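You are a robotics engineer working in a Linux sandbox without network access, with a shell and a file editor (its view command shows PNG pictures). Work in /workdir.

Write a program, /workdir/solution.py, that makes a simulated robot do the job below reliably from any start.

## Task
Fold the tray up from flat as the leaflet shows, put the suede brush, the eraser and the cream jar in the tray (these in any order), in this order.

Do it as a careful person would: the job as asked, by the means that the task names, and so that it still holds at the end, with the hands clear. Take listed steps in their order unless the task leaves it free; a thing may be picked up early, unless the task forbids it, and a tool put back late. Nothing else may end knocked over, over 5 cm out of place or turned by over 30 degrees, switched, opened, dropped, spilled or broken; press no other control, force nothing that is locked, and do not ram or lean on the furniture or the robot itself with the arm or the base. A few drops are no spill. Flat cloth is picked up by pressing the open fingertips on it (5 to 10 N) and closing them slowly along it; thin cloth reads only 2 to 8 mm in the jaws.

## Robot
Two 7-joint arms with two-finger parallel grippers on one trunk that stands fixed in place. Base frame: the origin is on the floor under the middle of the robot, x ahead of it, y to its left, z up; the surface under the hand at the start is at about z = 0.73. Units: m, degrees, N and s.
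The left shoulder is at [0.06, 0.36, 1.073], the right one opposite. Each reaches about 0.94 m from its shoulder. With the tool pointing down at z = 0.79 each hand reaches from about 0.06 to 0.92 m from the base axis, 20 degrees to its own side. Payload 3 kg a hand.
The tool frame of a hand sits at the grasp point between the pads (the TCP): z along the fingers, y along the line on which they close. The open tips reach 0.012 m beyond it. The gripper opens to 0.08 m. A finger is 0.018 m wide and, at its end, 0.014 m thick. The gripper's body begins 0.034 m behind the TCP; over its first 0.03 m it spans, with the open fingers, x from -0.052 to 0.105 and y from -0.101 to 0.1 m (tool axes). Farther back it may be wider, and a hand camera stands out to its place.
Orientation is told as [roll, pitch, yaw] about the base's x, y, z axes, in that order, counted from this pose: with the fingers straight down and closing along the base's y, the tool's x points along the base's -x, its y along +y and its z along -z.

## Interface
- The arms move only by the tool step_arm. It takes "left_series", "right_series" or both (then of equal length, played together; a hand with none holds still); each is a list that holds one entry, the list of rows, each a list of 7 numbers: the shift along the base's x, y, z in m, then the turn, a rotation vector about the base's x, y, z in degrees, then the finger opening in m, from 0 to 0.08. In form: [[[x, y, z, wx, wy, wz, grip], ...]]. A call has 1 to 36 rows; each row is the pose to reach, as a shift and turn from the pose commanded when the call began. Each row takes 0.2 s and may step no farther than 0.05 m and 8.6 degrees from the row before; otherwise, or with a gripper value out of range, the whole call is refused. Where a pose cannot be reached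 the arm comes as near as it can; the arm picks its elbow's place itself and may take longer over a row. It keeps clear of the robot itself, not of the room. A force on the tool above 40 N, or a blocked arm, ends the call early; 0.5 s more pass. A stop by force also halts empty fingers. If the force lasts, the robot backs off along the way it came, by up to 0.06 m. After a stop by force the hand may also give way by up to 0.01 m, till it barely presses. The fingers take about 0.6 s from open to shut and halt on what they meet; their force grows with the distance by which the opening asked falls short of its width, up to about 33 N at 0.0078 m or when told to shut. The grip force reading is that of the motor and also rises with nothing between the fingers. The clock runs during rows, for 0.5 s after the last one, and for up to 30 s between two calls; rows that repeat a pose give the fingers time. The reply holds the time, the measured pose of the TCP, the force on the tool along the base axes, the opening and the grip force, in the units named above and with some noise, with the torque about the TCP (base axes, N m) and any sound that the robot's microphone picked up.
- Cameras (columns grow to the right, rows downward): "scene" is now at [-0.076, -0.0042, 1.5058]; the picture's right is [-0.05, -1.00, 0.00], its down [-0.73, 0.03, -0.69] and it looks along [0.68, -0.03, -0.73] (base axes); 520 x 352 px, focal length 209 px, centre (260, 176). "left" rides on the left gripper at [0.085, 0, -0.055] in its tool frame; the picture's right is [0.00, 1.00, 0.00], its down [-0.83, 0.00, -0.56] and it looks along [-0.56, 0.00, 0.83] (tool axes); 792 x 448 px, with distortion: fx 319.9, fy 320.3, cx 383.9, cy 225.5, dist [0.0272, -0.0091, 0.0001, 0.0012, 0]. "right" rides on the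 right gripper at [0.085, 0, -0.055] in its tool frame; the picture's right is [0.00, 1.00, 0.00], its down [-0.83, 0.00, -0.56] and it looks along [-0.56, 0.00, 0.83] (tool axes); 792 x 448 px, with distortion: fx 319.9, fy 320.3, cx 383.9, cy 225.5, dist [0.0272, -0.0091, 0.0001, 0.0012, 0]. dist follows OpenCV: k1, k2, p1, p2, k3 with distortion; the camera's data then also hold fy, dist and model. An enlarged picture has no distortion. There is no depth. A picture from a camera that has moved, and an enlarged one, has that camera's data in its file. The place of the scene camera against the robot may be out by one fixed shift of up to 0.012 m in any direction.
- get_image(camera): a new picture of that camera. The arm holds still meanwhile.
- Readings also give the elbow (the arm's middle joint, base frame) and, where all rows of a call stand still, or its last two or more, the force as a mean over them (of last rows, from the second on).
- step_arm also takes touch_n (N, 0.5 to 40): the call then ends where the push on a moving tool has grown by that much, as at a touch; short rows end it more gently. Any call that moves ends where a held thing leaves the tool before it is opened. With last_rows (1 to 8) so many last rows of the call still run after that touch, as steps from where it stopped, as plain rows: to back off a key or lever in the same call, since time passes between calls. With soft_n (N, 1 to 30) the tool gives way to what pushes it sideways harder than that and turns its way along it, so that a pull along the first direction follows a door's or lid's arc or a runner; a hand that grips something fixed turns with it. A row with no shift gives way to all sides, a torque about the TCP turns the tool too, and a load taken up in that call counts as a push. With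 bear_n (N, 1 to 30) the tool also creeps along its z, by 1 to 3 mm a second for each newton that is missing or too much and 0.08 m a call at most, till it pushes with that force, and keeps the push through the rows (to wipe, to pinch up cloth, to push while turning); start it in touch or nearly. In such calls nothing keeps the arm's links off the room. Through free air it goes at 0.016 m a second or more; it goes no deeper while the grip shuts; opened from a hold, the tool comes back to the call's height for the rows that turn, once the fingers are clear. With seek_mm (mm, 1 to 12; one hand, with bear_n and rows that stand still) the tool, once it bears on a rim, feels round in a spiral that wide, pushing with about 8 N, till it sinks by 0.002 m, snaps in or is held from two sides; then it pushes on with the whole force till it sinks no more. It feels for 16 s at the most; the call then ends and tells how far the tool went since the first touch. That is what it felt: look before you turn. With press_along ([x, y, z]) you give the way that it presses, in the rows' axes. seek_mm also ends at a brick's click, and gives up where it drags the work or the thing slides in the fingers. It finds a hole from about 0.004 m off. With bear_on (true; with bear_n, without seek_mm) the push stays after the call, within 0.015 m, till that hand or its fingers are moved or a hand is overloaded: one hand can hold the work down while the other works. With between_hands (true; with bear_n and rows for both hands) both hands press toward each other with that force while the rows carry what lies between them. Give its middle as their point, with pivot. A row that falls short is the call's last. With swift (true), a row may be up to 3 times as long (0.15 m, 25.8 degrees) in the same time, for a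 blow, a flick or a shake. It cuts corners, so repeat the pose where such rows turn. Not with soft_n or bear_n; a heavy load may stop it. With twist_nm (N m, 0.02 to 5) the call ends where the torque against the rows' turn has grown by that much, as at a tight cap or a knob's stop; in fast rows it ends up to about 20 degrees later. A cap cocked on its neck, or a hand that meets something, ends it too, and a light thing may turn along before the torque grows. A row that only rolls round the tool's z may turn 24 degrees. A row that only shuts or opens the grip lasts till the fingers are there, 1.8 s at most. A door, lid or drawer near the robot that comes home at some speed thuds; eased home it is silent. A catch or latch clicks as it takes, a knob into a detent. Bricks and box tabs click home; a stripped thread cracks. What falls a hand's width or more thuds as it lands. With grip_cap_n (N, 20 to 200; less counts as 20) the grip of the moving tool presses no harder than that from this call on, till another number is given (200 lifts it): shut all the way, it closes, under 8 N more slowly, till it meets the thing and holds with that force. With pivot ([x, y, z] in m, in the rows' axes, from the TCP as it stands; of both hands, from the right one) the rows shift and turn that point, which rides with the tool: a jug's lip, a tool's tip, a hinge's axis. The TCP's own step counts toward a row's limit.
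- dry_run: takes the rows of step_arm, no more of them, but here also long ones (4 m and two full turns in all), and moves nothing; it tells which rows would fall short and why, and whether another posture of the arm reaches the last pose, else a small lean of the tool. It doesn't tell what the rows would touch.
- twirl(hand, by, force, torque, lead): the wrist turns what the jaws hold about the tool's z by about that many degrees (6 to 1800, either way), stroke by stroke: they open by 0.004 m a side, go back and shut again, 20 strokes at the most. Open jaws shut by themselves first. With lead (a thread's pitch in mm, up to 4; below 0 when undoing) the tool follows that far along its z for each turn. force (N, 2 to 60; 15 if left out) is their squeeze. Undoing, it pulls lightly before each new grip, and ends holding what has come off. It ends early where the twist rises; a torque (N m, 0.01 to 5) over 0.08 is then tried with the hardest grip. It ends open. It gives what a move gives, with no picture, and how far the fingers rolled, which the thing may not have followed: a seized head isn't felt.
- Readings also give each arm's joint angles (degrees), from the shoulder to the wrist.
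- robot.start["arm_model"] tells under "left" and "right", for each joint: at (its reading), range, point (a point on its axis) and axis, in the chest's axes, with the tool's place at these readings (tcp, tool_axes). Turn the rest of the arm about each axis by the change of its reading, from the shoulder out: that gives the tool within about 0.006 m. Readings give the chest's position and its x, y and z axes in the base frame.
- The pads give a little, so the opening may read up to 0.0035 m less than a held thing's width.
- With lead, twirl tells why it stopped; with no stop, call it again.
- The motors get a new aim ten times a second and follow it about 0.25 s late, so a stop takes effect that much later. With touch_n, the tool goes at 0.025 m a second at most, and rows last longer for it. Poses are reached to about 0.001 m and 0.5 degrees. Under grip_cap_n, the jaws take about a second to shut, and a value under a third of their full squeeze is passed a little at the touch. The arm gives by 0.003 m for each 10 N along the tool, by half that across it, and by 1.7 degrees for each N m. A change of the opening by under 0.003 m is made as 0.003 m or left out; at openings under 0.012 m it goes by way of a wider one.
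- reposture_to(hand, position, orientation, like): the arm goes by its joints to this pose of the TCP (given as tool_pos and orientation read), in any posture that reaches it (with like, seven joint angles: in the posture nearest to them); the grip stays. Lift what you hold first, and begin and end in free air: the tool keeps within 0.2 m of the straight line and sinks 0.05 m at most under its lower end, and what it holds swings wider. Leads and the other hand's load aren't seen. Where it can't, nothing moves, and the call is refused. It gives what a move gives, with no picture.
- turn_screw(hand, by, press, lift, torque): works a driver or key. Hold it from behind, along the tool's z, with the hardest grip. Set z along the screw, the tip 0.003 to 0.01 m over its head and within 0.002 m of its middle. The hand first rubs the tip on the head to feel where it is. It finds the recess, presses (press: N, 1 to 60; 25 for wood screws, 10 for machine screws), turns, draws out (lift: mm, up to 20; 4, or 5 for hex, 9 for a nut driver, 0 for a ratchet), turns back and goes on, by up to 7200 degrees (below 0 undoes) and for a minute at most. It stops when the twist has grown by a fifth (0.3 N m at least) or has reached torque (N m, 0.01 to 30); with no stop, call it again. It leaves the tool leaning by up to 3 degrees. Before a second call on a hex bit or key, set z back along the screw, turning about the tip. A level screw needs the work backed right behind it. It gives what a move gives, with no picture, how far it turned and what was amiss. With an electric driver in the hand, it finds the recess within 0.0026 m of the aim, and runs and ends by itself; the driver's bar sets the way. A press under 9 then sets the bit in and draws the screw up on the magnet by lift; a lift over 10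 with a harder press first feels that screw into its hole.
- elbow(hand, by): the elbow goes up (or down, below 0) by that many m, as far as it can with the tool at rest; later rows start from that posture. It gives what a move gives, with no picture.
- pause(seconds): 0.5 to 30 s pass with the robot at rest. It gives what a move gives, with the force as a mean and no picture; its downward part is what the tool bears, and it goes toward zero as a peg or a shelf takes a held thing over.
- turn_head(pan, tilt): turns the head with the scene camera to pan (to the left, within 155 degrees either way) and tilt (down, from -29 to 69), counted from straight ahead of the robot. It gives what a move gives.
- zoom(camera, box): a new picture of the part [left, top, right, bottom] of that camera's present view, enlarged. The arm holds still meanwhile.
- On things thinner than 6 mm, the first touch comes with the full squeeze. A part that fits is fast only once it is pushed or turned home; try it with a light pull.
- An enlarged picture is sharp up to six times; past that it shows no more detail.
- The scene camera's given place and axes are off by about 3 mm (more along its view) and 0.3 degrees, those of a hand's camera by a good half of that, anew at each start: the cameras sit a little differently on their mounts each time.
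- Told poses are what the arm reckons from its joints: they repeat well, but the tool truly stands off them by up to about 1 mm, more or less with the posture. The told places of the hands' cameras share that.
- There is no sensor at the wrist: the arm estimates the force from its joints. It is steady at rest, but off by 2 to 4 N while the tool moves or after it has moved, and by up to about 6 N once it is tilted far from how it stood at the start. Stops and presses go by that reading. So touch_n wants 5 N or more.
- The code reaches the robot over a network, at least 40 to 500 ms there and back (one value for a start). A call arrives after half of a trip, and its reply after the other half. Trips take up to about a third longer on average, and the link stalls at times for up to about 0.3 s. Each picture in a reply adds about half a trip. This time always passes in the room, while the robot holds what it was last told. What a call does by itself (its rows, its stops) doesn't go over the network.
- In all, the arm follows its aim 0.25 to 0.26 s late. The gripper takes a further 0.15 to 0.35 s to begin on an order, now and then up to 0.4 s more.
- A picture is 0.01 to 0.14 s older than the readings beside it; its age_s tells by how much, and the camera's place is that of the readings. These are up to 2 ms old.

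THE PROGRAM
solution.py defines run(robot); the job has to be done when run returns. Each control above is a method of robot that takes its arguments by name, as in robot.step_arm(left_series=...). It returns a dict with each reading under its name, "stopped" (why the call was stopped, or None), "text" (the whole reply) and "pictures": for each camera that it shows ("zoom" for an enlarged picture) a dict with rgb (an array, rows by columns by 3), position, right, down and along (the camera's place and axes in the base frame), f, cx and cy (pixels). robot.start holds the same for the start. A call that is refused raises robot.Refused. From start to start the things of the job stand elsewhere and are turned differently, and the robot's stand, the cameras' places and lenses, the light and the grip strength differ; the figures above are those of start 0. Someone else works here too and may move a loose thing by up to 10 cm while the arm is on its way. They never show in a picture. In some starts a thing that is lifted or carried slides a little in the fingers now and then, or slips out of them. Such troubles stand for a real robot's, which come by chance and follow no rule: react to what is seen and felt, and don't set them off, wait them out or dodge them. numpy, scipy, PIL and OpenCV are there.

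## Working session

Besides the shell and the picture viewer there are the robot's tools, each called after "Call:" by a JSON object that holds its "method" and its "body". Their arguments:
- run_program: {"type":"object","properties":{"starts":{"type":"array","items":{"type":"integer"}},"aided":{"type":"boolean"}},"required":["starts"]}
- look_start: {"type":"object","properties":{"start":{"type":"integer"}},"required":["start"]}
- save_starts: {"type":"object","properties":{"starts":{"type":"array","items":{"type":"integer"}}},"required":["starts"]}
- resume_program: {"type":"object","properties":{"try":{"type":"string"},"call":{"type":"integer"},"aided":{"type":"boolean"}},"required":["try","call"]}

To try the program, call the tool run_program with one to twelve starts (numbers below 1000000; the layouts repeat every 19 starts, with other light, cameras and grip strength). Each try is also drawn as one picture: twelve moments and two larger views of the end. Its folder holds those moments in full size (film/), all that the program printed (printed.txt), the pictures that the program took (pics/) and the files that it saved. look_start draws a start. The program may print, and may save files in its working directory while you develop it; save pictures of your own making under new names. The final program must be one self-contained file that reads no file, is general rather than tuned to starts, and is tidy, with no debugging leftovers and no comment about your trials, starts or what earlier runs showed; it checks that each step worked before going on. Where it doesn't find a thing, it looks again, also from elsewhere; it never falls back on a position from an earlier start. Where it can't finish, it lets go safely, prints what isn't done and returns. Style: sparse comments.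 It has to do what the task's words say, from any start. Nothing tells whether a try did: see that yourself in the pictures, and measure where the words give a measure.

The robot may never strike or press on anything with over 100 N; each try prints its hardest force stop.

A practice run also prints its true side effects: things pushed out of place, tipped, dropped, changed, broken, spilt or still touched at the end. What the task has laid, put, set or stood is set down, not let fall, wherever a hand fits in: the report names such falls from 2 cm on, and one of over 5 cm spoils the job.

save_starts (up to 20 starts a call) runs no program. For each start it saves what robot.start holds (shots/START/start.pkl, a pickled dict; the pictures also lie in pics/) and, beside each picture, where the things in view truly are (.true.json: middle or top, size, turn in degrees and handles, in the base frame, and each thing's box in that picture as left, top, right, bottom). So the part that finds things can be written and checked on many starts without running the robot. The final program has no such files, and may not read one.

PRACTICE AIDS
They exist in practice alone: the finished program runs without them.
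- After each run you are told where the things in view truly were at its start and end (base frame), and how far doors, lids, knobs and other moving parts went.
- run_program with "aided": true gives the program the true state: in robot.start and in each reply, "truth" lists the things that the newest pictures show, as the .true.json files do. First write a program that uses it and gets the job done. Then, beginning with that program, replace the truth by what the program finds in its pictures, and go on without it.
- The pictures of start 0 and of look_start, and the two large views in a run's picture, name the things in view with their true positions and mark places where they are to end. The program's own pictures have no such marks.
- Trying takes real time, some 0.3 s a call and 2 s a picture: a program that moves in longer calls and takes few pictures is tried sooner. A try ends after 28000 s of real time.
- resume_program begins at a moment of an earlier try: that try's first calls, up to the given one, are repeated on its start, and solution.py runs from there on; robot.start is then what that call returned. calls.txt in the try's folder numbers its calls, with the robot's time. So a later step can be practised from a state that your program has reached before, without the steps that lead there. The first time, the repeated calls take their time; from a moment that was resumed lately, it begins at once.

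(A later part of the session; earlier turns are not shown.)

```bash
cd /workdir && ls && wc -l src/* dev/*.py && cat src/a_geom.py src/b_see.py
```

```text
dev
pics
runs
shots
solution.py
src
start0
   94 src/a_geom.py
  115 src/b_see.py
   98 dev/b2.py
   73 dev/base.py
   20 dev/e1.py
   25 dev/e2.py
   22 dev/e3.py
   26 dev/e4.py
   24 dev/e5.py
   32 dev/e6.py
   27 dev/lay.py
   19 dev/lib.py
   12 dev/maps.py
   31 dev/mj.py
   15 dev/mont.py
   66 dev/p1.py
   37 dev/p2.py
   41 dev/p3.py
   19 dev/sheet.py
    7 dev/v1.py
    8 dev/x1.py
  811 total
"""Folds a flat card tray and puts the suede brush, the eraser and the cream jar in it."""
from collections import namedtuple

import cv2
import numpy as np
from scipy.optimize import minimize
from scipy.spatial.transform import Rotation

X, Y, Z = np.eye(3)
DOWN = np.diag([-1.0, 1.0, -1.0])
TABLE = 0.73
HANDS = {1: 'left', -1: 'right'}
SHOULDER = {'left': np.array([0.06, 0.36]), 'right': np.array([0.06, -0.36])}

# Gripper, along the tool's z from the TCP: the finger's end and the ledge at the pad's top.
TIP, LEDGE = 0.012, -0.006
FINGER, PAD, OPEN = 0.0145, 0.018, 0.08

# Tray frame: X across the tray and away from the robot, Y along it to the left, Z up from the table.
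CARD = 0.003
HALF_W, HALF_L = 0.0715, 0.113
WALL, END, STRIP = 0.058, 0.0585, 0.007
EAR_Y, SLOT_Y, BLANK_L = 0.110, 0.1065, 0.237

Pose = namedtuple('Pose', 'p R grip')


class Trouble(Exception):
    """A step did not go as it should."""


def sind(a):
    return np.sin(np.radians(a))


def cosd(a):
    return np.cos(np.radians(a))


def rot(v):
    return Rotation.from_rotvec(np.asarray(v, float), degrees=True).as_matrix()


def rotvec(R):
    return Rotation.from_matrix(R).as_rotvec(degrees=True)


def wrap(a):
    return (a + 90) % 180 - 90


def steps(a, b, by):
    return np.linspace(a, b, max(1, int(np.ceil(abs(b - a) / by))) + 1)


def tool(cam, pitch=0.0, out=Z, roll=0.0):
    """Fingers down with the camera on side cam; the top leans by pitch toward cam and by roll toward out."""
    upright = np.column_stack([cam, np.cross(-Z, cam), -Z])
    return rot(roll * np.cross(Z, out)) @ rot(pitch * np.cross(Z, cam)) @ upright


def finger(R, out):
    """Sign, along the tool's y, of the finger on side out."""
    return np.sign(out @ R[:, 1])


class Frame:
    """A place and a turn on the table."""

    def __init__(self, x, y, yaw=0.0, z=TABLE):
        self.origin = np.array([x, y, z])
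        self.yaw = yaw
        c, s = cosd(yaw), sind(yaw)
        self.R = np.array([[c, -s, 0], [s, c, 0], [0, 0, 1]])

    def point(self, p):
        return self.origin + np.asarray(p, float) @ self.R.T

    def local(self, p):
        return (p - self.origin) @ self.R

    def pose(self, p, R, grip, at=(0, 0, TIP)):
        """The pose that brings the tool's point at to p."""
        R = self.R @ R
        return Pose(self.point(p) - R @ np.asarray(at, float), R, grip)

    def moved(self, dx=0.0, dy=0.0, turn=0.0):
        return Frame(self.origin[0] + dx, self.origin[1] + dy, self.yaw + turn, self.origin[2])

    def take(self, pose, to):
        """Where pose goes when this frame goes to another."""
        return Pose(to.point(self.local(pose.p)), to.R @ self.R.T @ pose.R, pose.grip)


def project(cam, points):
    q = np.asarray(points, float) - cam['position']
    depth = q @ cam['along']
    x, y = (q @ cam[axis] / np.maximum(depth, 1e-3) for axis in ('right', 'down'))
    r2 = np.minimum(x * x + y * y, 3.0)
    if cam.get('dist') is not None:
        k1, k2, p1, p2, k3 = cam['dist']
        s = 1 + r2 * (k1 + r2 * (k2 + r2 * k3))
        x, y = x * s + 2 * p1 * x * y + p2 * (r2 + 2 * x * x), y * s + p1 * (r2 + 2 * y * y) + 2 * p2 * x * y
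    pixels = np.stack([cam['f'] * x + cam['cx'], cam.get('fy', cam['f']) * y + cam['cy']], -1)
    return np.where((depth > 0.02)[..., None], np.clip(pixels, -99, 9999), -99)


def sample(cam, image, points):
    """The image's values at points in the room, zero outside the picture."""
    pixels = np.atleast_3d(project(cam, points)[None] if np.ndim(points) == 2 else project(cam, points))
    values = cv2.remap(image, pixels.astype(np.float32), None, cv2.INTER_LINEAR)
    return values[0] if np.ndim(points) == 2 else values


def grid(xs, ys, z):
    return np.stack(np.broadcast_arrays(xs[:, None], ys[None], z), -1)


def warmth(rgb):
    """High for wood and card, low for grey, black and white."""
    return (rgb[..., 0] - rgb[..., 2]) / (rgb.sum(-1) + 12)


def dark_lines(cam):
    """How much darker than its brown surroundings each thin line is: slots, slits and fluted edges."""
    rgb = cv2.GaussianBlur(cam['rgb'].astype(np.float32), (0, 0), 0.7)
    size = int(cam['f'] * 0.005 / max(cam['position'][2] - TABLE, 0.1)) * 2 + 3
    around = cv2.morphologyEx(rgb, cv2.MORPH_CLOSE, cv2.getStructuringElement(cv2.MORPH_ELLIPSE, (size, size)))
    depth = np.log((around.mean(-1) + 4) / (rgb.mean(-1) + 4))
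    return np.clip((depth - 0.05) / 0.35, 0, 1) * (warmth(around) > 0.08)


def line(a, b):
    return np.linspace(a, b, max(2, int(np.linalg.norm(np.subtract(b, a)) / 0.002) + 1))


def wall_point(sx, angle, r, y=0.0):
    return np.array([sx * (HALF_W + r * cosd(angle)), y, CARD / 2 + r * sind(angle)])


def rim(sx, angle):
    return line(wall_point(sx, angle, WALL, -0.108), wall_point(sx, angle, WALL, 0.108))


def landmarks(walls, closed):
    """Lists of lines on the tray that look dark, and of lines that look plain."""
    dark, plain = [], []
    for sx in (1, -1):
        for sy in (1, -1):
            if sy not in closed:
                for dy in (-0.001, 0.001):
                    dark.append(line((sx * 0.0235, sy * SLOT_Y + dy, CARD), (sx * 0.0515, sy * SLOT_Y + dy, CARD)))
                for x in (0.0115, 0.054):
                    plain.append(line((sx * x, sy * SLOT_Y, CARD), (sx * (x + 0.01), sy * SLOT_Y, CARD)))
                plain.append(line((sx * 0.0235, sy * 0.098, CARD), (sx * 0.0515, sy * 0.098, CARD)))
            if walls[sx] < 10:
                dark.append(line((sx * 0.0737, sy * 0.11, CARD), (sx * 0.0737, sy * 0.169, CARD)))
                plain.append(line((sx * 0.08, sy * 0.13, CARD), (sx * 0.08, sy * 0.16, CARD)))
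            if sy in closed:
                plain.append(line(wall_point(sx, 90, WALL, sy * 0.116), wall_point(sx, 90, WALL, sy * 0.14)))
    return np.vstack(dark or [np.zeros((0, 3))]), np.vstack(plain)


def search(cam, lines, marks, weights, near, radius, turn):
    """The frame within radius and turn of near at which the marks match best."""
    cell, half = 0.002, 105
    n = int(radius / cell)
    offsets = np.arange(-n - half, n + half + 1) * cell
    layers = []
    for z in np.unique(marks[:, 2]):
        flat = sample(cam, lines, grid(near.origin[0] + offsets, near.origin[1] + offsets, near.origin[2] + z))
        layers.append((marks[:, 2] == z, cv2.GaussianBlur(flat, (0, 0), 0.8)))
    best = (-np.inf, near)
    for yaw in steps(-turn, turn, 1.5):
        cells = np.rint(marks @ near.moved(turn=yaw).R.T / cell).astype(int) + half
        score = 0
        for rows, flat in layers:
            kernel = np.zeros((2 * half + 1,) * 2, np.float32)
            np.add.at(kernel, (cells[rows, 0], cells[rows, 1]), weights[rows])
            score = score + cv2.matchTemplate(flat, kernel, cv2.TM_CCORR)
        i, j = np.unravel_index(np.argmax(score), score.shape)
        if score[i, j] > best[0]:
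            best = (score[i, j], near.moved((i - n) * cell, (j - n) * cell, yaw))
    return best[1]


def find_tray(cam, near, walls, closed, radius, turn):
    """The tray's frame and the length, in m, of landmarks that bear it out."""
    lines = dark_lines(cam)
    dark, plain = landmarks(walls, closed)
    rims = np.vstack([np.zeros((0, 3))] + [rim(sx, walls[sx]) for sx in walls if walls[sx] > 60])

    def weighted(rim_weight):
        return np.vstack([dark, plain, rims]), np.repeat([1, -0.6, rim_weight], [len(dark), len(plain), len(rims)])

    rough = search(cam, lines, *weighted(0.35), near, radius, turn)
    marks, weights = weighted(1.0 if len(closed) == 2 else 0.03)
    smooth = cv2.GaussianBlur(lines, (0, 0), 1.2)

    def shifted(v):
        return rough.moved(v[0] / 1000, v[1] / 1000, v[2] / 2)

    fit = minimize(lambda v: -weights @ sample(cam, smooth, shifted(v).point(marks)), np.zeros(3),
                   method='Nelder-Mead', options={'initial_simplex': np.vstack([np.eye(3) * 2, -np.ones(3)])})
    frame = shifted(fit.x)
    frame = frame.moved(turn=wrap(frame.yaw) - frame.yaw)
    return frame, -fit.fun * 0.002
```

```bash
cd /workdir && cat dev/b2.py dev/p1.py dev/p2.py dev/p3.py dev/x1.py
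```

```text
import builtins
import cv2
import numpy as np
from scipy.spatial.transform import Rotation
def print(*a):
    with open('log.txt','a') as f: builtins.print(*a,file=f)
X,Y,Z=np.eye(3)
DOWN=np.diag([-1.,1,-1])
TABLE=0.73
TIP=0.012
def rot(v): return Rotation.from_rotvec(np.asarray(v,float),degrees=True).as_matrix()
def rotvec(R): return Rotation.from_matrix(R).as_rotvec(degrees=True)
def sind(a): return np.sin(np.radians(a))
def cosd(a): return np.cos(np.radians(a))
def project(c,P):
    Q=np.asarray(P,float)-c['position']
    z=Q@c['along']; x=Q@c['right']/z; y=Q@c['down']/z
    if c.get('dist') is not None:
        k1,k2,p1,p2,k3=c['dist']; r2=x*x+y*y; s=1+k1*r2+k2*r2**2+k3*r2**3
        x,y=x*s+2*p1*x*y+p2*(r2+2*x*x), y*s+p1*(r2+2*y*y)+2*p2*x*y
    return np.stack([c['f']*x+c['cx'],c.get('fy',c['f'])*y+c['cy']],-1)
def tool(cam,pitch=0,out=None,roll=0):
    """Fingers down, camera on side cam; the top leans by pitch toward cam, then by roll toward out."""
    R=rot(pitch*np.cross(Z,cam))@np.column_stack([cam,np.cross(-Z,cam),-Z])
    return R if out is None else rot(roll*np.cross(Z,out))@R
class Bot:
    def __init__(s,robot):
        s.robot=robot; s.r=robot.start; s.T={}; s.cmd={}; s.n=0
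        if 'left_tool_pos' not in s.r: s.r=robot.pause(seconds=0.5)
        for h in('left','right'):
            g=s.r[h+'_gripper_width']
            s.cmd[h]=[*s.pose(h),0.08 if g>0.079 else 0.0 if g<0.006 else g]
        s.note(s.r); s.c=np.zeros(3); s.F=np.eye(3)
    def note(s,r):
        for t in r.get('truth') or []: s.T[t['name']]=t
        return r
    def pose(s,h): return np.array(s.r[h+'_tool_pos']),Rotation.from_euler('xyz',s.r[h+'_orientation'],degrees=True).as_matrix()@DOWN
    def force(s,h): return np.array(s.r[h+'_wrist_force'])
    def dense(s,h,way,step,turn):
        p,R,g=s.cmd[h]; out=[]
        for w in way:
            q,Q,gg=[a if a is not None else b for a,b in zip((list(w)+[None,None])[:3],(p,R,g))]
            q=np.asarray(q,float); rv=rotvec(Q@R.T)
            n=max(1,int(np.ceil(max(np.linalg.norm(q-p)/step,np.linalg.norm(rv)/turn)-1e-6)))
            out+=[(p+(q-p)*k/n,rot(rv*k/n)@R,g+(gg-g)*k/n) for k in range(1,n+1)]
            p,R,g=q,Q,gg
        return out
    def go(s,left=None,right=None,step=0.04,turn=8,**kw):
        P={h:s.dense(h,w,step,turn) for h,w in(('left',left),('right',right)) if w}
        n=max(map(len,P.values()))
        for h in P: P[h]+=[P[h][-1]]*(n-len(P[h]))
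        i=0
        while i<n:
            a={}
            for h in P:
                p,R,_=s.cmd[h]
                a[h+'_series']=[[[*map(float,q-p),*map(float,rotvec(Q@R.T)),float(np.clip(g,0,0.08))] for q,Q,g in P[h][i:i+36]]]
            s.r=s.note(s.robot.step_arm(**a,**kw)); s.n+=1
            for h in P: s.cmd[h]=list(P[h][i:i+36][-1])
            why=s.r['stopped']
            if why or 'bear_n' in kw or 'soft_n' in kw or 'out of reach' in s.r['text']:
                for h in P: s.cmd[h][:2]=s.pose(h)
            snd=[l for l in s.extra() if 'sound' in l or 'click' in l or 'hear' in l]
            if snd: print('  SOUND',snd)
            if 'out of reach' in s.r['text']: print('  REACH',[l for l in s.extra() if 'reach' in l]); break
            if why and 'held thing left' in why and not getattr(s,'carrying',0):
                print('  (left)',why); i+=max(1,int(why.split('row ')[1].split()[0])-1); s.r['stopped']=None; continue
            if why: print('  STOP',why[:200]); break
            i+=36
        return s.r
    def mv(s,h,*way,**kw): return s.go(**{h:list(way)},**kw)
    def extra(s):
        return [l for l in s.r['text'].split('\n') if not l.startswith(('time','left_','right_','chest','head','left joints','right joints'))]
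    def pic(s,c): s.n+=1; return s.note(s.robot.get_image(camera=c))['pictures'][c]
    def zoomat(s,P,half=50):
        c=s.sc=getattr(s,'sc',None) or s.robot.start.get('pictures',{}).get('scene') or s.pic('scene')
        x,y=project(c,P); s.n+=1
        return s.note(s.robot.zoom(camera='scene',box=[int(x-half),int(y-half*.677),int(x+half),int(y+half*.677)]))
    def angles(s):
        return ' '.join('%s=%.1f'%(''.join(w[0] for w in n.split()[1:]),t['now']) for n,t in sorted(s.T.items()) if 'now' in t and abs(t['now'])>0.5)
    def log(s,tag,*hs):
        t=s.T.get('tray inside',{}); c=np.array(t.get('top',t.get('centre',[0,0,0])))
        print('#%d'%s.n,tag,*['%s%s F%s w%.0f'%(h[0],np.round(s.loc(h)*1000).astype(int),np.round(s.force(h)).astype(int),1000*s.r[h+'_gripper_width']) for h in hs],'|',s.angles(),'|',c,t.get('yaw'),t.get('tilt',''))
    def P(s,*v): return s.c+s.F@np.array(v[0] if len(v)==1 else v,float)
    def at(s,xyz,R,g,pt=(0,0,TIP)):
        R=s.F@R
        return (s.P(xyz)-R@np.array(pt),R,g)
    def loc(s,h,pt=(0,0,TIP)):
        p,R=s.pose(h); return s.F.T@(p+R@np.array(pt)-s.c)
    def up(s,h,z,g=None):
        p,R,g0=s.cmd[h]; return (np.array([p[0],p[1],TABLE+z]),R,g0 if g is None else g)
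    def press(s,h,n,on=True):
        s.mv(h,*[s.cmd[h]]*5,bear_n=n,press_along=[0,0,-1],**({'bear_on':True} if on else {}))
    def sync(s,h): s.cmd[h][:2]=s.pose(h)
    def rise(s,h,dz,g=None):
        p,R,g0=s.cmd[h]; g=g0 if g is None else g
        s.mv(h,(p+Z*0.012,R,g),(p+Z*dz,R,g),(p+Z*dz,R,g)); s.sync(h)
    def wait(s,t): s.r=s.note(s.robot.pause(seconds=t)); s.n+=1
HALF_W,HALF_L,WALL=0.0715,0.113,0.058
def table_edge(c,ys):
    xs=np.arange(0.25,0.62,0.001)
    P=np.stack(np.broadcast_arrays(xs[:,None],ys[None],TABLE),-1)
    px=project(c,P).astype(np.float32)
    im=cv2.remap(c['rgb'].astype(np.float32),px[...,0],px[...,1],cv2.INTER_LINEAR,borderValue=(np.nan,)*3)
    w=np.nanmedian(im[...,0]-im[...,2],1); w=np.nan_to_num(w)
    g=w[4:]-w[:-4]
    return xs[2+np.argmax(g)]
def frame(b):
    t=b.T['tray']; a=(t['yaw']%180)-90
    b.c=np.array([*t['centre'][:2],TABLE]); b.F=rot([0,0,a]); return a
def drag(b,h,goal):
    for k in range(3):
        a=frame(b); d=np.array([*goal,TABLE])-b.c
        if abs(a)<1.5 and abs(d[0])<0.004 and abs(d[1])<0.01: break
        R=tool(-X)
        b.mv(h,b.at((0.02,0,0.05),R,0.08),b.at((0.02,0,0.02),R,0.08),b.at((0.02,0,0.008),R,0.08))
        b.press(h,10,False)
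        p,Q,g=b.cmd[h]; T=rot([0,0,-a])
        b.mv(h,(b.c+d+T@(p-b.c),T@Q,g),step=0.004,turn=1.5,bear_n=10,press_along=[0,0,-1])
        b.rise(h,0.05); b.log('dragged',h)
def side(R,o): return np.sign(o@R[:,1])
def under(o,th,L,along,t=0.0015):
    return o*(HALF_W+L*cosd(th)+t*sind(th))+Z*(0.0015+L*sind(th)-t*cosd(th))+along
def hook_pose(b,o,cam,along,th,dz=0,du=0,g=0.08):
    roll=float(np.clip(90-th,0,25))
    R=tool(cam,12,o,roll)
    if th<=65: return b.at(under(o,th,0.052,along)+Z*dz+o*du,R,g,(0,side(R,o)*g/2,-0.006))
    r=np.interp(th,[65,75,90,150],[0.035,0.047,0.046,0.038])
    return b.at(under(o,th,r,along),R,g,(0,side(R,o)*g/2,0.011))
def fold_wall(b,h,o,cam,along,th0,top=156):
    for a,c in((th0,60),(62,90),(92,120),(122,140),(142,top)):
        b.mv(h,*[hook_pose(b,o,cam,along,t) for t in np.arange(a,c+.1,2)],step=0.008); b.log('th%d'%c,'left','right'); frame(b)
        if b.r['stopped']: raise SystemExit
    for k in range(4):
        if b.T['tray back wall' if o[0]>0 else 'tray front wall']['now']>148.5 or b.force(h)[2]>25: break
        top+=3; b.mv(h,hook_pose(b,o,cam,along,top),hook_pose(b,o,cam,along,top)); b.log('more%d'%top,h)
    b.wait(7); b.log('top','left','right')
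    b.mv(h,*[hook_pose(b,o,cam,along,t) for t in (135,120,105,90,80)],step=0.01)
    b.mv(h,b.up(h,0.13)); b.log('released','left','right')
def long_walls(b):
    frame(b)
    b.go(left=[(np.array([0.45,0.25,1.02]),tool(-X,-30),0.08)],right=[(np.array([0.45,-0.2,1.0]),tool(-X),0.0)])
    E=table_edge(b.pic('left'),np.arange(0.0,0.5,0.004)); print('edge',E)
    drag(b,'left',(E+0.075,0.28)); frame(b)
    RS=tool(-X,10,-Y,10)
    b.go(left=[b.up('left',0.15),hook_pose(b,X,Y,Y*0.085,0,dz=0.12,du=0.02)],right=[b.at((-0.12,-0.2,0.15),RS,0),b.at((-0.12,-0.05,0.08),RS,0)])
    b.pic('left'); frame(b)
    b.go(left=[hook_pose(b,X,Y,Y*0.085,0,dz=0.06,du=0.02)],right=[b.at((-0.12,-0.05,0.02),RS,0),b.at((-0.12,-0.05,0.007),RS,0)])
    b.mv('right',b.at((-0.12,-0.05,-0.004),RS,0),step=0.003); b.log('seesaw','right')
    b.mv('left',hook_pose(b,X,Y,Y*0.085,0,dz=0.024,du=0.02),hook_pose(b,X,Y,Y*0.085,0,dz=0.024,du=-0.002),step=0.01); b.log('hook in','left')
    RH=tool(-X,15,-Y,12)
    b.mv('right',b.at((-0.12,-0.05,0.012),RS,0),step=0.004)
    b.mv('right',b.at((-0.11,-0.05,0.04),RS,0),b.at((0.005,-0.05,0.04),RH,0))
    b.mv('right',b.at((0.005,-0.05,0.008),RH,0),step=0.005)
    b.press('right',16); b.log('held','left','right'); frame(b)
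    fold_wall(b,'left',X,Y,Y*0.085,30)
    b.rise('right',0.12); b.pic('left'); frame(b); b.log('far done')
    RH=tool(-X,-10,Y,12)
    b.go(left=[b.at((0.0,0.05,0.1),RH,0)],right=[hook_pose(b,-X,-Y,-Y*0.085,0,dz=0.12,du=0.025)])
    b.go(left=[b.at((0.0,0.05,0.02),RH,0),b.at((0.0,0.05,0.009),RH,0)],right=[hook_pose(b,-X,-Y,-Y*0.085,0,dz=0.01,du=0.025),hook_pose(b,-X,-Y,-Y*0.085,0,dz=-0.006,du=0.025)])
    b.press('left',16); b.pic('right'); frame(b); b.log('held','left','right')
    b.mv('right',hook_pose(b,-X,-Y,-Y*0.085,0,dz=-0.006),step=0.01)
    fold_wall(b,'right',-X,-Y,-Y*0.085,0)
    b.rise('left',0.12); b.pic('right'); b.log('near done'); frame(b)
EAR_Y=0.110
def chk(b):
    if b.r['stopped']: print('ABORT'); raise SystemExit
def pinch(b,h,sy,lean=0):
    R=tool(-sy*Y,15,-X,lean); x=-HALF_W-0.038*sind(lean)
    other='left' if h=='right' else 'right'
    b.go(**{h:[b.up(h,0.14),b.at((x,-sy*0.06,0.1),R,0.05)],other:[b.up(other,0.14),b.at((0.0,sy*0.17,0.14),tool(sy*Y,0),0.08)]})
    b.mv(h,b.at((x,-sy*0.06,0.036),R,0.05),step=0.02); chk(b)
    b.mv(h,(None,None,0.0),(None,None,0.0)); b.log('pinched',h)
def carry(b,h,goal,yaw=0,lift=0.004):
    p,R,g=b.cmd[h]; T=rot([0,0,yaw])@b.F.T; q=np.array([*goal,TABLE])+T@(p-b.c)
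    b.mv(h,(p+Z*lift,R,g),(q+Z*lift,T@R,g),(q,T@R,g),step=0.01,turn=2); chk(b); frame(b); b.log('carried',h)
def ear_pose(b,sx,sy,phi,gap=0,z=0.036,lean=0):
    o=sx*X; R=tool(sy*Y,12,o,lean); s=side(R,o)
    H=np.array([sx*(HALF_W+z*sind(lean)),sy*EAR_Y,z])
    d=np.array([-sx*sind(phi),sy*cosd(phi),0]); n=np.array([sx*cosd(phi),sy*sind(phi),0])
    r=0.052 if phi<=90 else 0.0375
    c=H+r*d+n*(0.0015+gap)
    g=0.07 if phi<=90 else abs(H[0])+0.0015-abs(c[0])+np.interp(phi,[105,130],[0.012,0.001])
    return b.at(c,R,g,(-0.009,-s*(g/2+(0.0145 if phi<=90 else 0)),0.011))
def ear(b,h,sx,sy,top=152):
    p,R,g=ear_pose(b,sx,sy,-35,0.012)
    b.mv(h,b.up(h,0.11),(p+Z*0.05,R,g),(p,R,g)); chk(b)
    for ts in((-20,0,20,40,60,75,90),(105,120,130),(140,top,top,top)):
        b.mv(h,*[ear_pose(b,sx,sy,t) for t in ts],step=0.01); chk(b)
    b.wait(8); b.log('  dwelt',h)
    b.mv(h,*[ear_pose(b,sx,sy,t) for t in (140,130,120,105,90,75)],step=0.015)
    b.mv(h,b.up(h,0.11)); b.log('  rel','left','right')
def ears(b):
    pinch(b,'left',-1); frame(b)
    carry(b,'left',(0.48,0.28)); b.press('left',8); b.pic('right'); frame(b)
    for sx in(1,-1): ear(b,'right',sx,-1); frame(b)
    b.pic('right')
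    b.mv('left',(None,None,0.04),(None,None,0.04)); b.rise('left',0.08); frame(b)
    pinch(b,'right',1); b.press('right',8); b.pic('left'); frame(b)
    for sx in(1,-1): ear(b,'left',sx,1); frame(b)
    b.pic('left'); b.log('ears done')
def flap(sy,a,r):
    e=lambda a:np.array([0,sy*cosd(a),sind(a)])
    t1=np.interp(a,[0,20,65,110,150],[0,10,40,66,90]); t2=min(a-t1-5*(a>20),95)
    n=e(a-90)
    return np.array([0,sy*HALF_L,0.0015])+0.0585*e(t1)+0.007*e(t1+t2)+r*e(a)+0.0015*n,n
def tip_on(b,c,n,R,g,s):
    return b.at(c+n*0.007*abs(n@R[:,1]),R,g,(0,s*(g/2+0.007),TIP))
def curl_pose(b,sy,a,dz=0,du=0):
    o=sy*Y; R=tool(-X,0,o,np.interp(a,[110,170],[25,12])); s=side(R,o); g=np.interp(a,[100,170],[0.07,0.02])
    if a<=65: return b.at(flap(sy,a,0.0505)[0]+Z*dz+o*du,R,g,(0,s*g/2,-0.006))
    return tip_on(b,*flap(sy,a,np.interp(a,[65,90,150],[0.033,0.04,0.043])),R,g,s)
def roll_pose(b,sy,a,du=0):
    roll=np.interp(a,[190,238],[20,-12])
    o=sy*Y; R=tool(-X,0,o,roll); s=side(R,o)
    c,n=flap(sy,a,0.044)
    p,_,_=tip_on(b,c+o*du,n,R,0,-s)
    u=sy*(b.F.T@(p-b.c)+R[:,2]*TIP)[1]
    g=0.065 if a<170 else min(0.065,(HALF_L+0.0015+np.interp(a,[170,200],[0.02,0.0])-u)/abs(R[1,1])+0.018*max(0,sind(-roll)))
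    return tip_on(b,c+o*du,n,R,g,-s)
def end_wall(b,h,sy):
    k='left' if h=='right' else 'right'
    b.pic('scene'); frame(b)
    b.mv(h,b.up(h,0.15),curl_pose(b,sy,0,0.1,0.02),curl_pose(b,sy,0,0.024,0.02)); chk(b); b.pic(h)
    p,R,g=b.cmd[k]; piv=b.P(0,-sy*HALF_L,0); T=rot(7*sy*(b.F@X))
    b.mv(k,(piv+T@(p-piv)+Z*0.003,T@R,g),step=0.004,turn=1); b.log('tilted',k)
    b.mv(h,curl_pose(b,sy,0,0.024,-0.002),step=0.008); chk(b)
    b.mv(k,(p+Z*0.002,R,g),step=0.004,turn=1); b.press(k,8); b.log('hooked','left','right'); frame(b)
    for a0,a1 in((20,110),(115,150),(155,190)):
        b.mv(h,*[curl_pose(b,sy,a) for a in np.arange(a0,a1+1,5)],step=0.008); b.log('curl%d'%a1,h); chk(b)
    b.wait(4)
    b.mv(h,*[curl_pose(b,sy,a) for a in np.arange(180,89,-15)],step=0.02); b.mv(h,b.up(h,0.15)); b.log('curled',h); frame(b)
    p,R,g=roll_pose(b,sy,90,0.015)
    b.mv(h,(p+Z*0.06,R,g),(p,R,g)); chk(b); b.log('behind',h)
    for a0,a1 in((90,150),(155,190),(195,215),(220,238)):
        b.mv(h,*[roll_pose(b,sy,a) for a in np.arange(a0,a1+1,2.5)],step=0.008); b.log('roll%d'%a1,h); chk(b)
    for g,roll in((0.029,-12),(0.025,-11),(0.021,-8),(0.017,-5),(0.013,-2),(0.01,0),(0.007,0)):
        R=tool(-X,0,sy*Y,roll); w=b.at((0,sy*(HALF_L+0.0015),0.045),R,g,(0,side(R,sy*Y)*max(g,0.01)/2,-0.006))
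        b.mv(h,w,w); b.log('close%.3f'%g,h); print('    ',b.r[h+'_grasp_force'],b.extra())
    b.pic(h)
    b.mv(h,(None,None,0.02),(None,None,0.02)); b.log('open',h)
    b.mv(h,(None,None,0.03),(None,None,0.03)); b.mv(h,b.up(h,0.15)); b.log('end done',h); b.pic(h)
def run(robot):
    b=Bot(robot); b.cmd['right'][2]=0; h='left'; b.pic(h); frame(b); R=tool(-X)
    b.mv(h,b.at((0,0.109,0.024),R,0.03),step=0.02)
    for z in (0.017,0.014,0.011,0.008,0.005):
        b.mv(h,b.at((0,0.109,z),R,0.03),b.at((0,0.109,z),R,0.03),step=0.002); b.log('z%.3f'%z,h)
        if b.force(h)[2]>25 or b.r['stopped']: break
    b.rise(h,0.12); b.log('up',h)
    b.mv(h,b.at((-0.02,0.1,0.11),tool(-X,-25,Y,-15),0.08)); b.pic(h); b.zoomat(b.P(0,0.03,0.03),40)
```

```bash
cd /workdir && cat dev/lay.py dev/lib.py dev/sheet.py dev/v1.py dev/last.sh; ls runs | tail -5; ls shots/5 shots/5/pics; cat shots/5/pics/*scene.true.json | head -c 5000
```

```text
import pickle,json,numpy as np,cv2,sys
sys.path.insert(0,'dev'); from lib import *
def rect(c,s,yaw):
    a=np.radians(yaw); u=np.array([np.cos(a),np.sin(a)]); v=np.array([-u[1],u[0]])
    return np.array([np.array(c[:2])+i*u*s[0]/2+j*v*s[1]/2 for i,j in((1,1),(1,-1),(-1,-1),(-1,1))])
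ims=[]
for n in range(19):
    T={}
    for cam in('scene','left','right'):
        for t in json.load(open(f'shots/{n}/pics/000_{cam}.true.json'))['things']: T[t['name']]=t
    c=load(f'shots/{n}/pics/000_scene.png')
    o=ortho(c,(0.6,0.15),-90,1.3,0.8,0.004,0.73)[:,:,::-1].copy()
    xs=np.arange(0.25,0.62,0.002); ys=np.arange(-0.3,0.5,0.005)
    P=np.stack(np.broadcast_arrays(xs[:,None],ys[None],0.73),-1); px=project(c,P).astype(np.float32)
    im=cv2.remap(c['rgb'].astype(np.float32),px[...,0],px[...,1],cv2.INTER_LINEAR)
    w=np.median(im[...,0]-im[...,2],1); g=w[6:]-w[:-6]; E=xs[3+np.argmax(g)]
    B=T.get('small black work board',dict(centre=(0,0),size=(0,0),yaw=0)); r=rect(B['centre'],B['size'],B['yaw']); k=np.argmax(r[:,1])
    L=T.get('tray leaflet'); lr=rect(L['centre'],L['size'],L['yaw']) if L else np.zeros((1,2))
    it=[T[k_]['centre'][:2] for k_ in('suede brush','eraser','cream jar') if k_ in T]
    print(n,'E %.3f'%E,'tray',T['tray']['centre'][:2],T['tray']['yaw']%180-90,'board left',r[k].round(2),'near',r[np.argmin(r[:,0])].round(2),'leaf',lr[np.argmin(lr[:,0])].round(2),'items',it)
    f=lambda p:(int((0.8-p[1])/0.004),int((1.0-p[0])/0.004))
    o=(255*(o/255.)**0.7).astype(np.uint8)
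    cv2.line(o,f((E,0.8)),f((E,-0.5)),(0,255,0),1); cv2.polylines(o,[np.array([f(p) for p in lr])],True,(255,0,0))
    cv2.polylines(o,[np.array([f(p) for p in rect(T['tray']['centre'],(0.474,0.259),T['tray']['yaw'])])],True,(0,0,255))
    cv2.putText(o,str(n),(3,14),0,0.5,(0,255,255),1); ims.append(o)
ims.append(ims[0]*0)
cv2.imwrite('dev/t.png',np.vstack([np.hstack(ims[i:i+5]) for i in range(0,20,5)]))
import cv2,numpy as np,json
def load(path):
    d=json.load(open(path.replace('.png','.json')))
    d['rgb']=cv2.imread(path)[:,:,::-1].copy()
    for k in ('position','right','down','along'): d[k]=np.array(d[k],float)
    return d
def project(c,P):
    Q=np.asarray(P,float)-c['position']
    z=Q@c['along']; x=Q@c['right']/z; y=Q@c['down']/z
    if 'dist' in c and c['dist'] is not None:
        k1,k2,p1,p2,k3=c['dist']; r2=x*x+y*y; s=1+k1*r2+k2*r2**2+k3*r2**3
        x,y=x*s+2*p1*x*y+p2*(r2+2*x*x), y*s+p1*(r2+2*y*y)+2*p2*x*y
    return np.stack([c['f']*x+c['cx'],c.get('fy',c['f'])*y+c['cy']],-1)
def ortho(c,cen,yaw,w,h,res,z):
    u=(np.arange(int(w/res))+.5)*res-w/2; v=h/2-(np.arange(int(h/res))+.5)*res
    U,V=np.meshgrid(u,v); a=np.radians(yaw)
    P=np.stack([cen[0]+U*np.cos(a)-V*np.sin(a),cen[1]+U*np.sin(a)+V*np.cos(a),np.full_like(U,z)],-1)
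    px=project(c,P).astype(np.float32)
    return cv2.remap(c['rgb'],px[...,0],px[...,1],cv2.INTER_CUBIC)
import sys,glob,cv2,numpy as np,os
# usage: sheet.py [run] cols width [indices...]
a=sys.argv[1:]
d=sorted(glob.glob('runs/*/'))[-1] if a[0]=='-' else glob.glob('runs/'+a[0]+'*/')[0]
cols=int(a[1]); w=int(a[2])
fs=sorted(glob.glob(d+'pics/*.png'))
fs=[f for f in fs if not os.path.basename(f).startswith('000')]
if len(a)>3:
    if ':' in a[3]: fs=fs[slice(*[int(x) if x else None for x in a[3].split(':')])]
    else: fs=[fs[int(i)] for i in a[3:]]
ims=[]
for f in fs:
    im=cv2.imread(f); h=int(w*0.62); s=min(w/im.shape[1],h/im.shape[0])
    im=cv2.resize(im,None,fx=s,fy=s,interpolation=cv2.INTER_AREA); o=np.zeros((h,w,3),np.uint8); o[:im.shape[0],:im.shape[1]]=im[:h,:w]
    o=(255*(o/255.)**0.75).astype(np.uint8)
    cv2.putText(o,os.path.basename(f)[:-4],(3,14),0,0.45,(0,255,255),1); ims.append(o)
while len(ims)%cols: ims.append(ims[0]*0)
cv2.imwrite('dev/t.png',np.vstack([np.hstack(ims[i:i+cols]) for i in range(0,len(ims),cols)]))
print(d,len(fs))
import sys,json,time,pickle
exec(open('src/a_geom.py').read()+open('src/b_see.py').read())
for n in range(19):
    s=pickle.load(open(f'shots/{n}/start.pkl','rb')); c=s['pictures']['left']
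    T={t['name']:t for t in json.load(open(f'shots/{n}/pics/000_left.true.json'))['things']}
    t0=time.time(); f,q=find_tray(c,Frame(0.58,0.17),{1:0,-1:0},(),0.25,60); t=T['tray']
    print(n,np.round((f.origin[:2]-t['centre'][:2])*1000,1),'%.1f'%wrap(f.yaw-t['yaw']-90),'q %.3f'%q,'%.1fs'%(time.time()-t0),t['centre'][:2],np.round(c['position'],2))
d=$(ls -d runs/*/ | tail -1); echo $d; cat $(find $d -name log.txt)
029_start5
030_start5
031_start5
032_start5
033_start5
shots/5:
pics
start.pkl

shots/5/pics:
000_left.json
000_left.png
000_left.true.json
000_right.json
000_right.png
000_right.true.json
000_scene.json
000_scene.png
000_scene.true.json
{"time_s": 0.0, "things": [{"name": "tray", "centre": [0.503, 0.199, 0.731], "size": [0.226, 0.143, 0.003], "yaw": -93.0, "tilt": 0, "foot_top_z": [0.73, 0.733], "box": [183, 171, 239, 198]}, {"name": "suede brush", "centre": [0.565, -0.139, 0.755], "size": [0.116, 0.034, 0.03], "yaw": -157.0, "tilt": 0, "foot_top_z": [0.74, 0.77], "box": [278, 158, 295, 179]}, {"name": "tray inside", "top": [0.507, 0.198, 0.733], "size": [0.182, 0.116], "yaw": -93.0}, {"name": "eraser", "centre": [0.591, -0.215, 0.75], "size": [0.064, 0.026, 0.021], "yaw": -168.0, "tilt": 0, "foot_top_z": [0.74, 0.761], "box": [297, 158, 307, 172]}, {"name": "cream jar", "centre": [0.619, -0.297, 0.76], "size": [0.046, 0.046, 0.041], "yaw": -161.0, "tilt": 0, "foot_top_z": [0.74, 0.781], "box": [313, 153, 324, 165]}, {"name": "small black work board", "centre": [0.589, -0.21, 0.735], "size": [0.17, 0.3, 0.01], "yaw": -161.0, "tilt": 0, "foot_top_z": [0.73, 0.74], "box": [265, 148, 336, 190]}, {"name": "tray left back ear", "centre": [0.61, 0.335, 0.731], "handles": [[0.608, 0.362, 0.731]], "moves": "turns", "axis": [1.0, -0.06, 0.0], "pivot": [0.61, 0.302, 0.731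], "now": 0.0, "shut_open": [90.0, 0.0], "box": [178, 162, 194, 170]}, {"name": "tray back wall", "centre": [0.603, 0.193, 0.731], "moves": "turns", "axis": [-0.06, -1.0, 0.0], "pivot": [0.574, 0.194, 0.731], "now": 0.0, "shut_open": [90.0, 0.0], "box": [191, 162, 239, 172]}, {"name": "tray left outer wall", "centre": [0.511, 0.341, 0.731], "moves": "turns", "axis": [1.0, -0.06, 0.0], "pivot": [0.509, 0.312, 0.731], "now": 0.0, "shut_open": [90.0, 0.0], "box": [169, 170, 190, 197]}, {"name": "tray left wall top", "centre": [0.513, 0.373, 0.731], "moves": "turns", "axis": [1.0, -0.06, 0.0], "pivot": [0.513, 0.37, 0.731], "now": 0.0, "shut_open": [90.0, 0.0], "box": [168, 171, 178, 195]}, {"name": "tray left inner wall", "centre": [0.515, 0.405, 0.731], "handles": [[0.516, 0.426, 0.731]], "moves": "turns", "axis": [1.0, -0.06, 0.0], "pivot": [0.513, 0.376, 0.731], "now": 0.0, "shut_open": [90.0, 0.0], "box": [155, 171, 176, 195]}, {"name": "tray left front ear", "centre": [0.412, 0.346, 0.731], "handles": [[0.418, 0.373, 0.731]], "moves": "turns", "axis": [1.0, -0.06, 0.0], "pivot": [0.408, 0.314, 0.731], "now": 0.0, "shut_open": [90.0, 0.0], "box": [165, 196, 183, 208]}, {"name": "tray leaflet", "centre": [0.853, 0.121, 0.863], "size": [0.42, 0.193, 0.265], "yaw": -86.0, "tilt": 0, "foot_top_z": [0.73, 0.995], "box": [187, 80, 274, 147]}, {"name": "tray front wall", "centre": [0.402, 0.204, 0.731], "moves": "turns", "axis": [0.06, 1.0, 0.0], "pivot": [0.432, 0.203, 0.731], "now": 0.0, "shut_open": [90.0, 0.0], "box": [179, 196, 234, 210]}, {"name": "tray right back ear", "centre": [0.594, 0.051, 0.731], "handles": [[0.588, 0.024, 0.731]], "moves": "turns", "axis": [-1.0, 0.06, 0.0], "pivot": [0.598, 0.083, 0.731], "now": 0.0, "shut_open": [90.0, 0.0], "box": [238, 163, 253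, 172]}, {"name": "tray right outer wall", "centre": [0.495, 0.056, 0.731], "moves": "turns", "axis": [-1.0, 0.06, 0.0], "pivot": [0.496, 0.085, 0.731], "now": 0.0, "shut_open": [90.0, 0.0], "box": [235, 172, 251, 199]}]}
```

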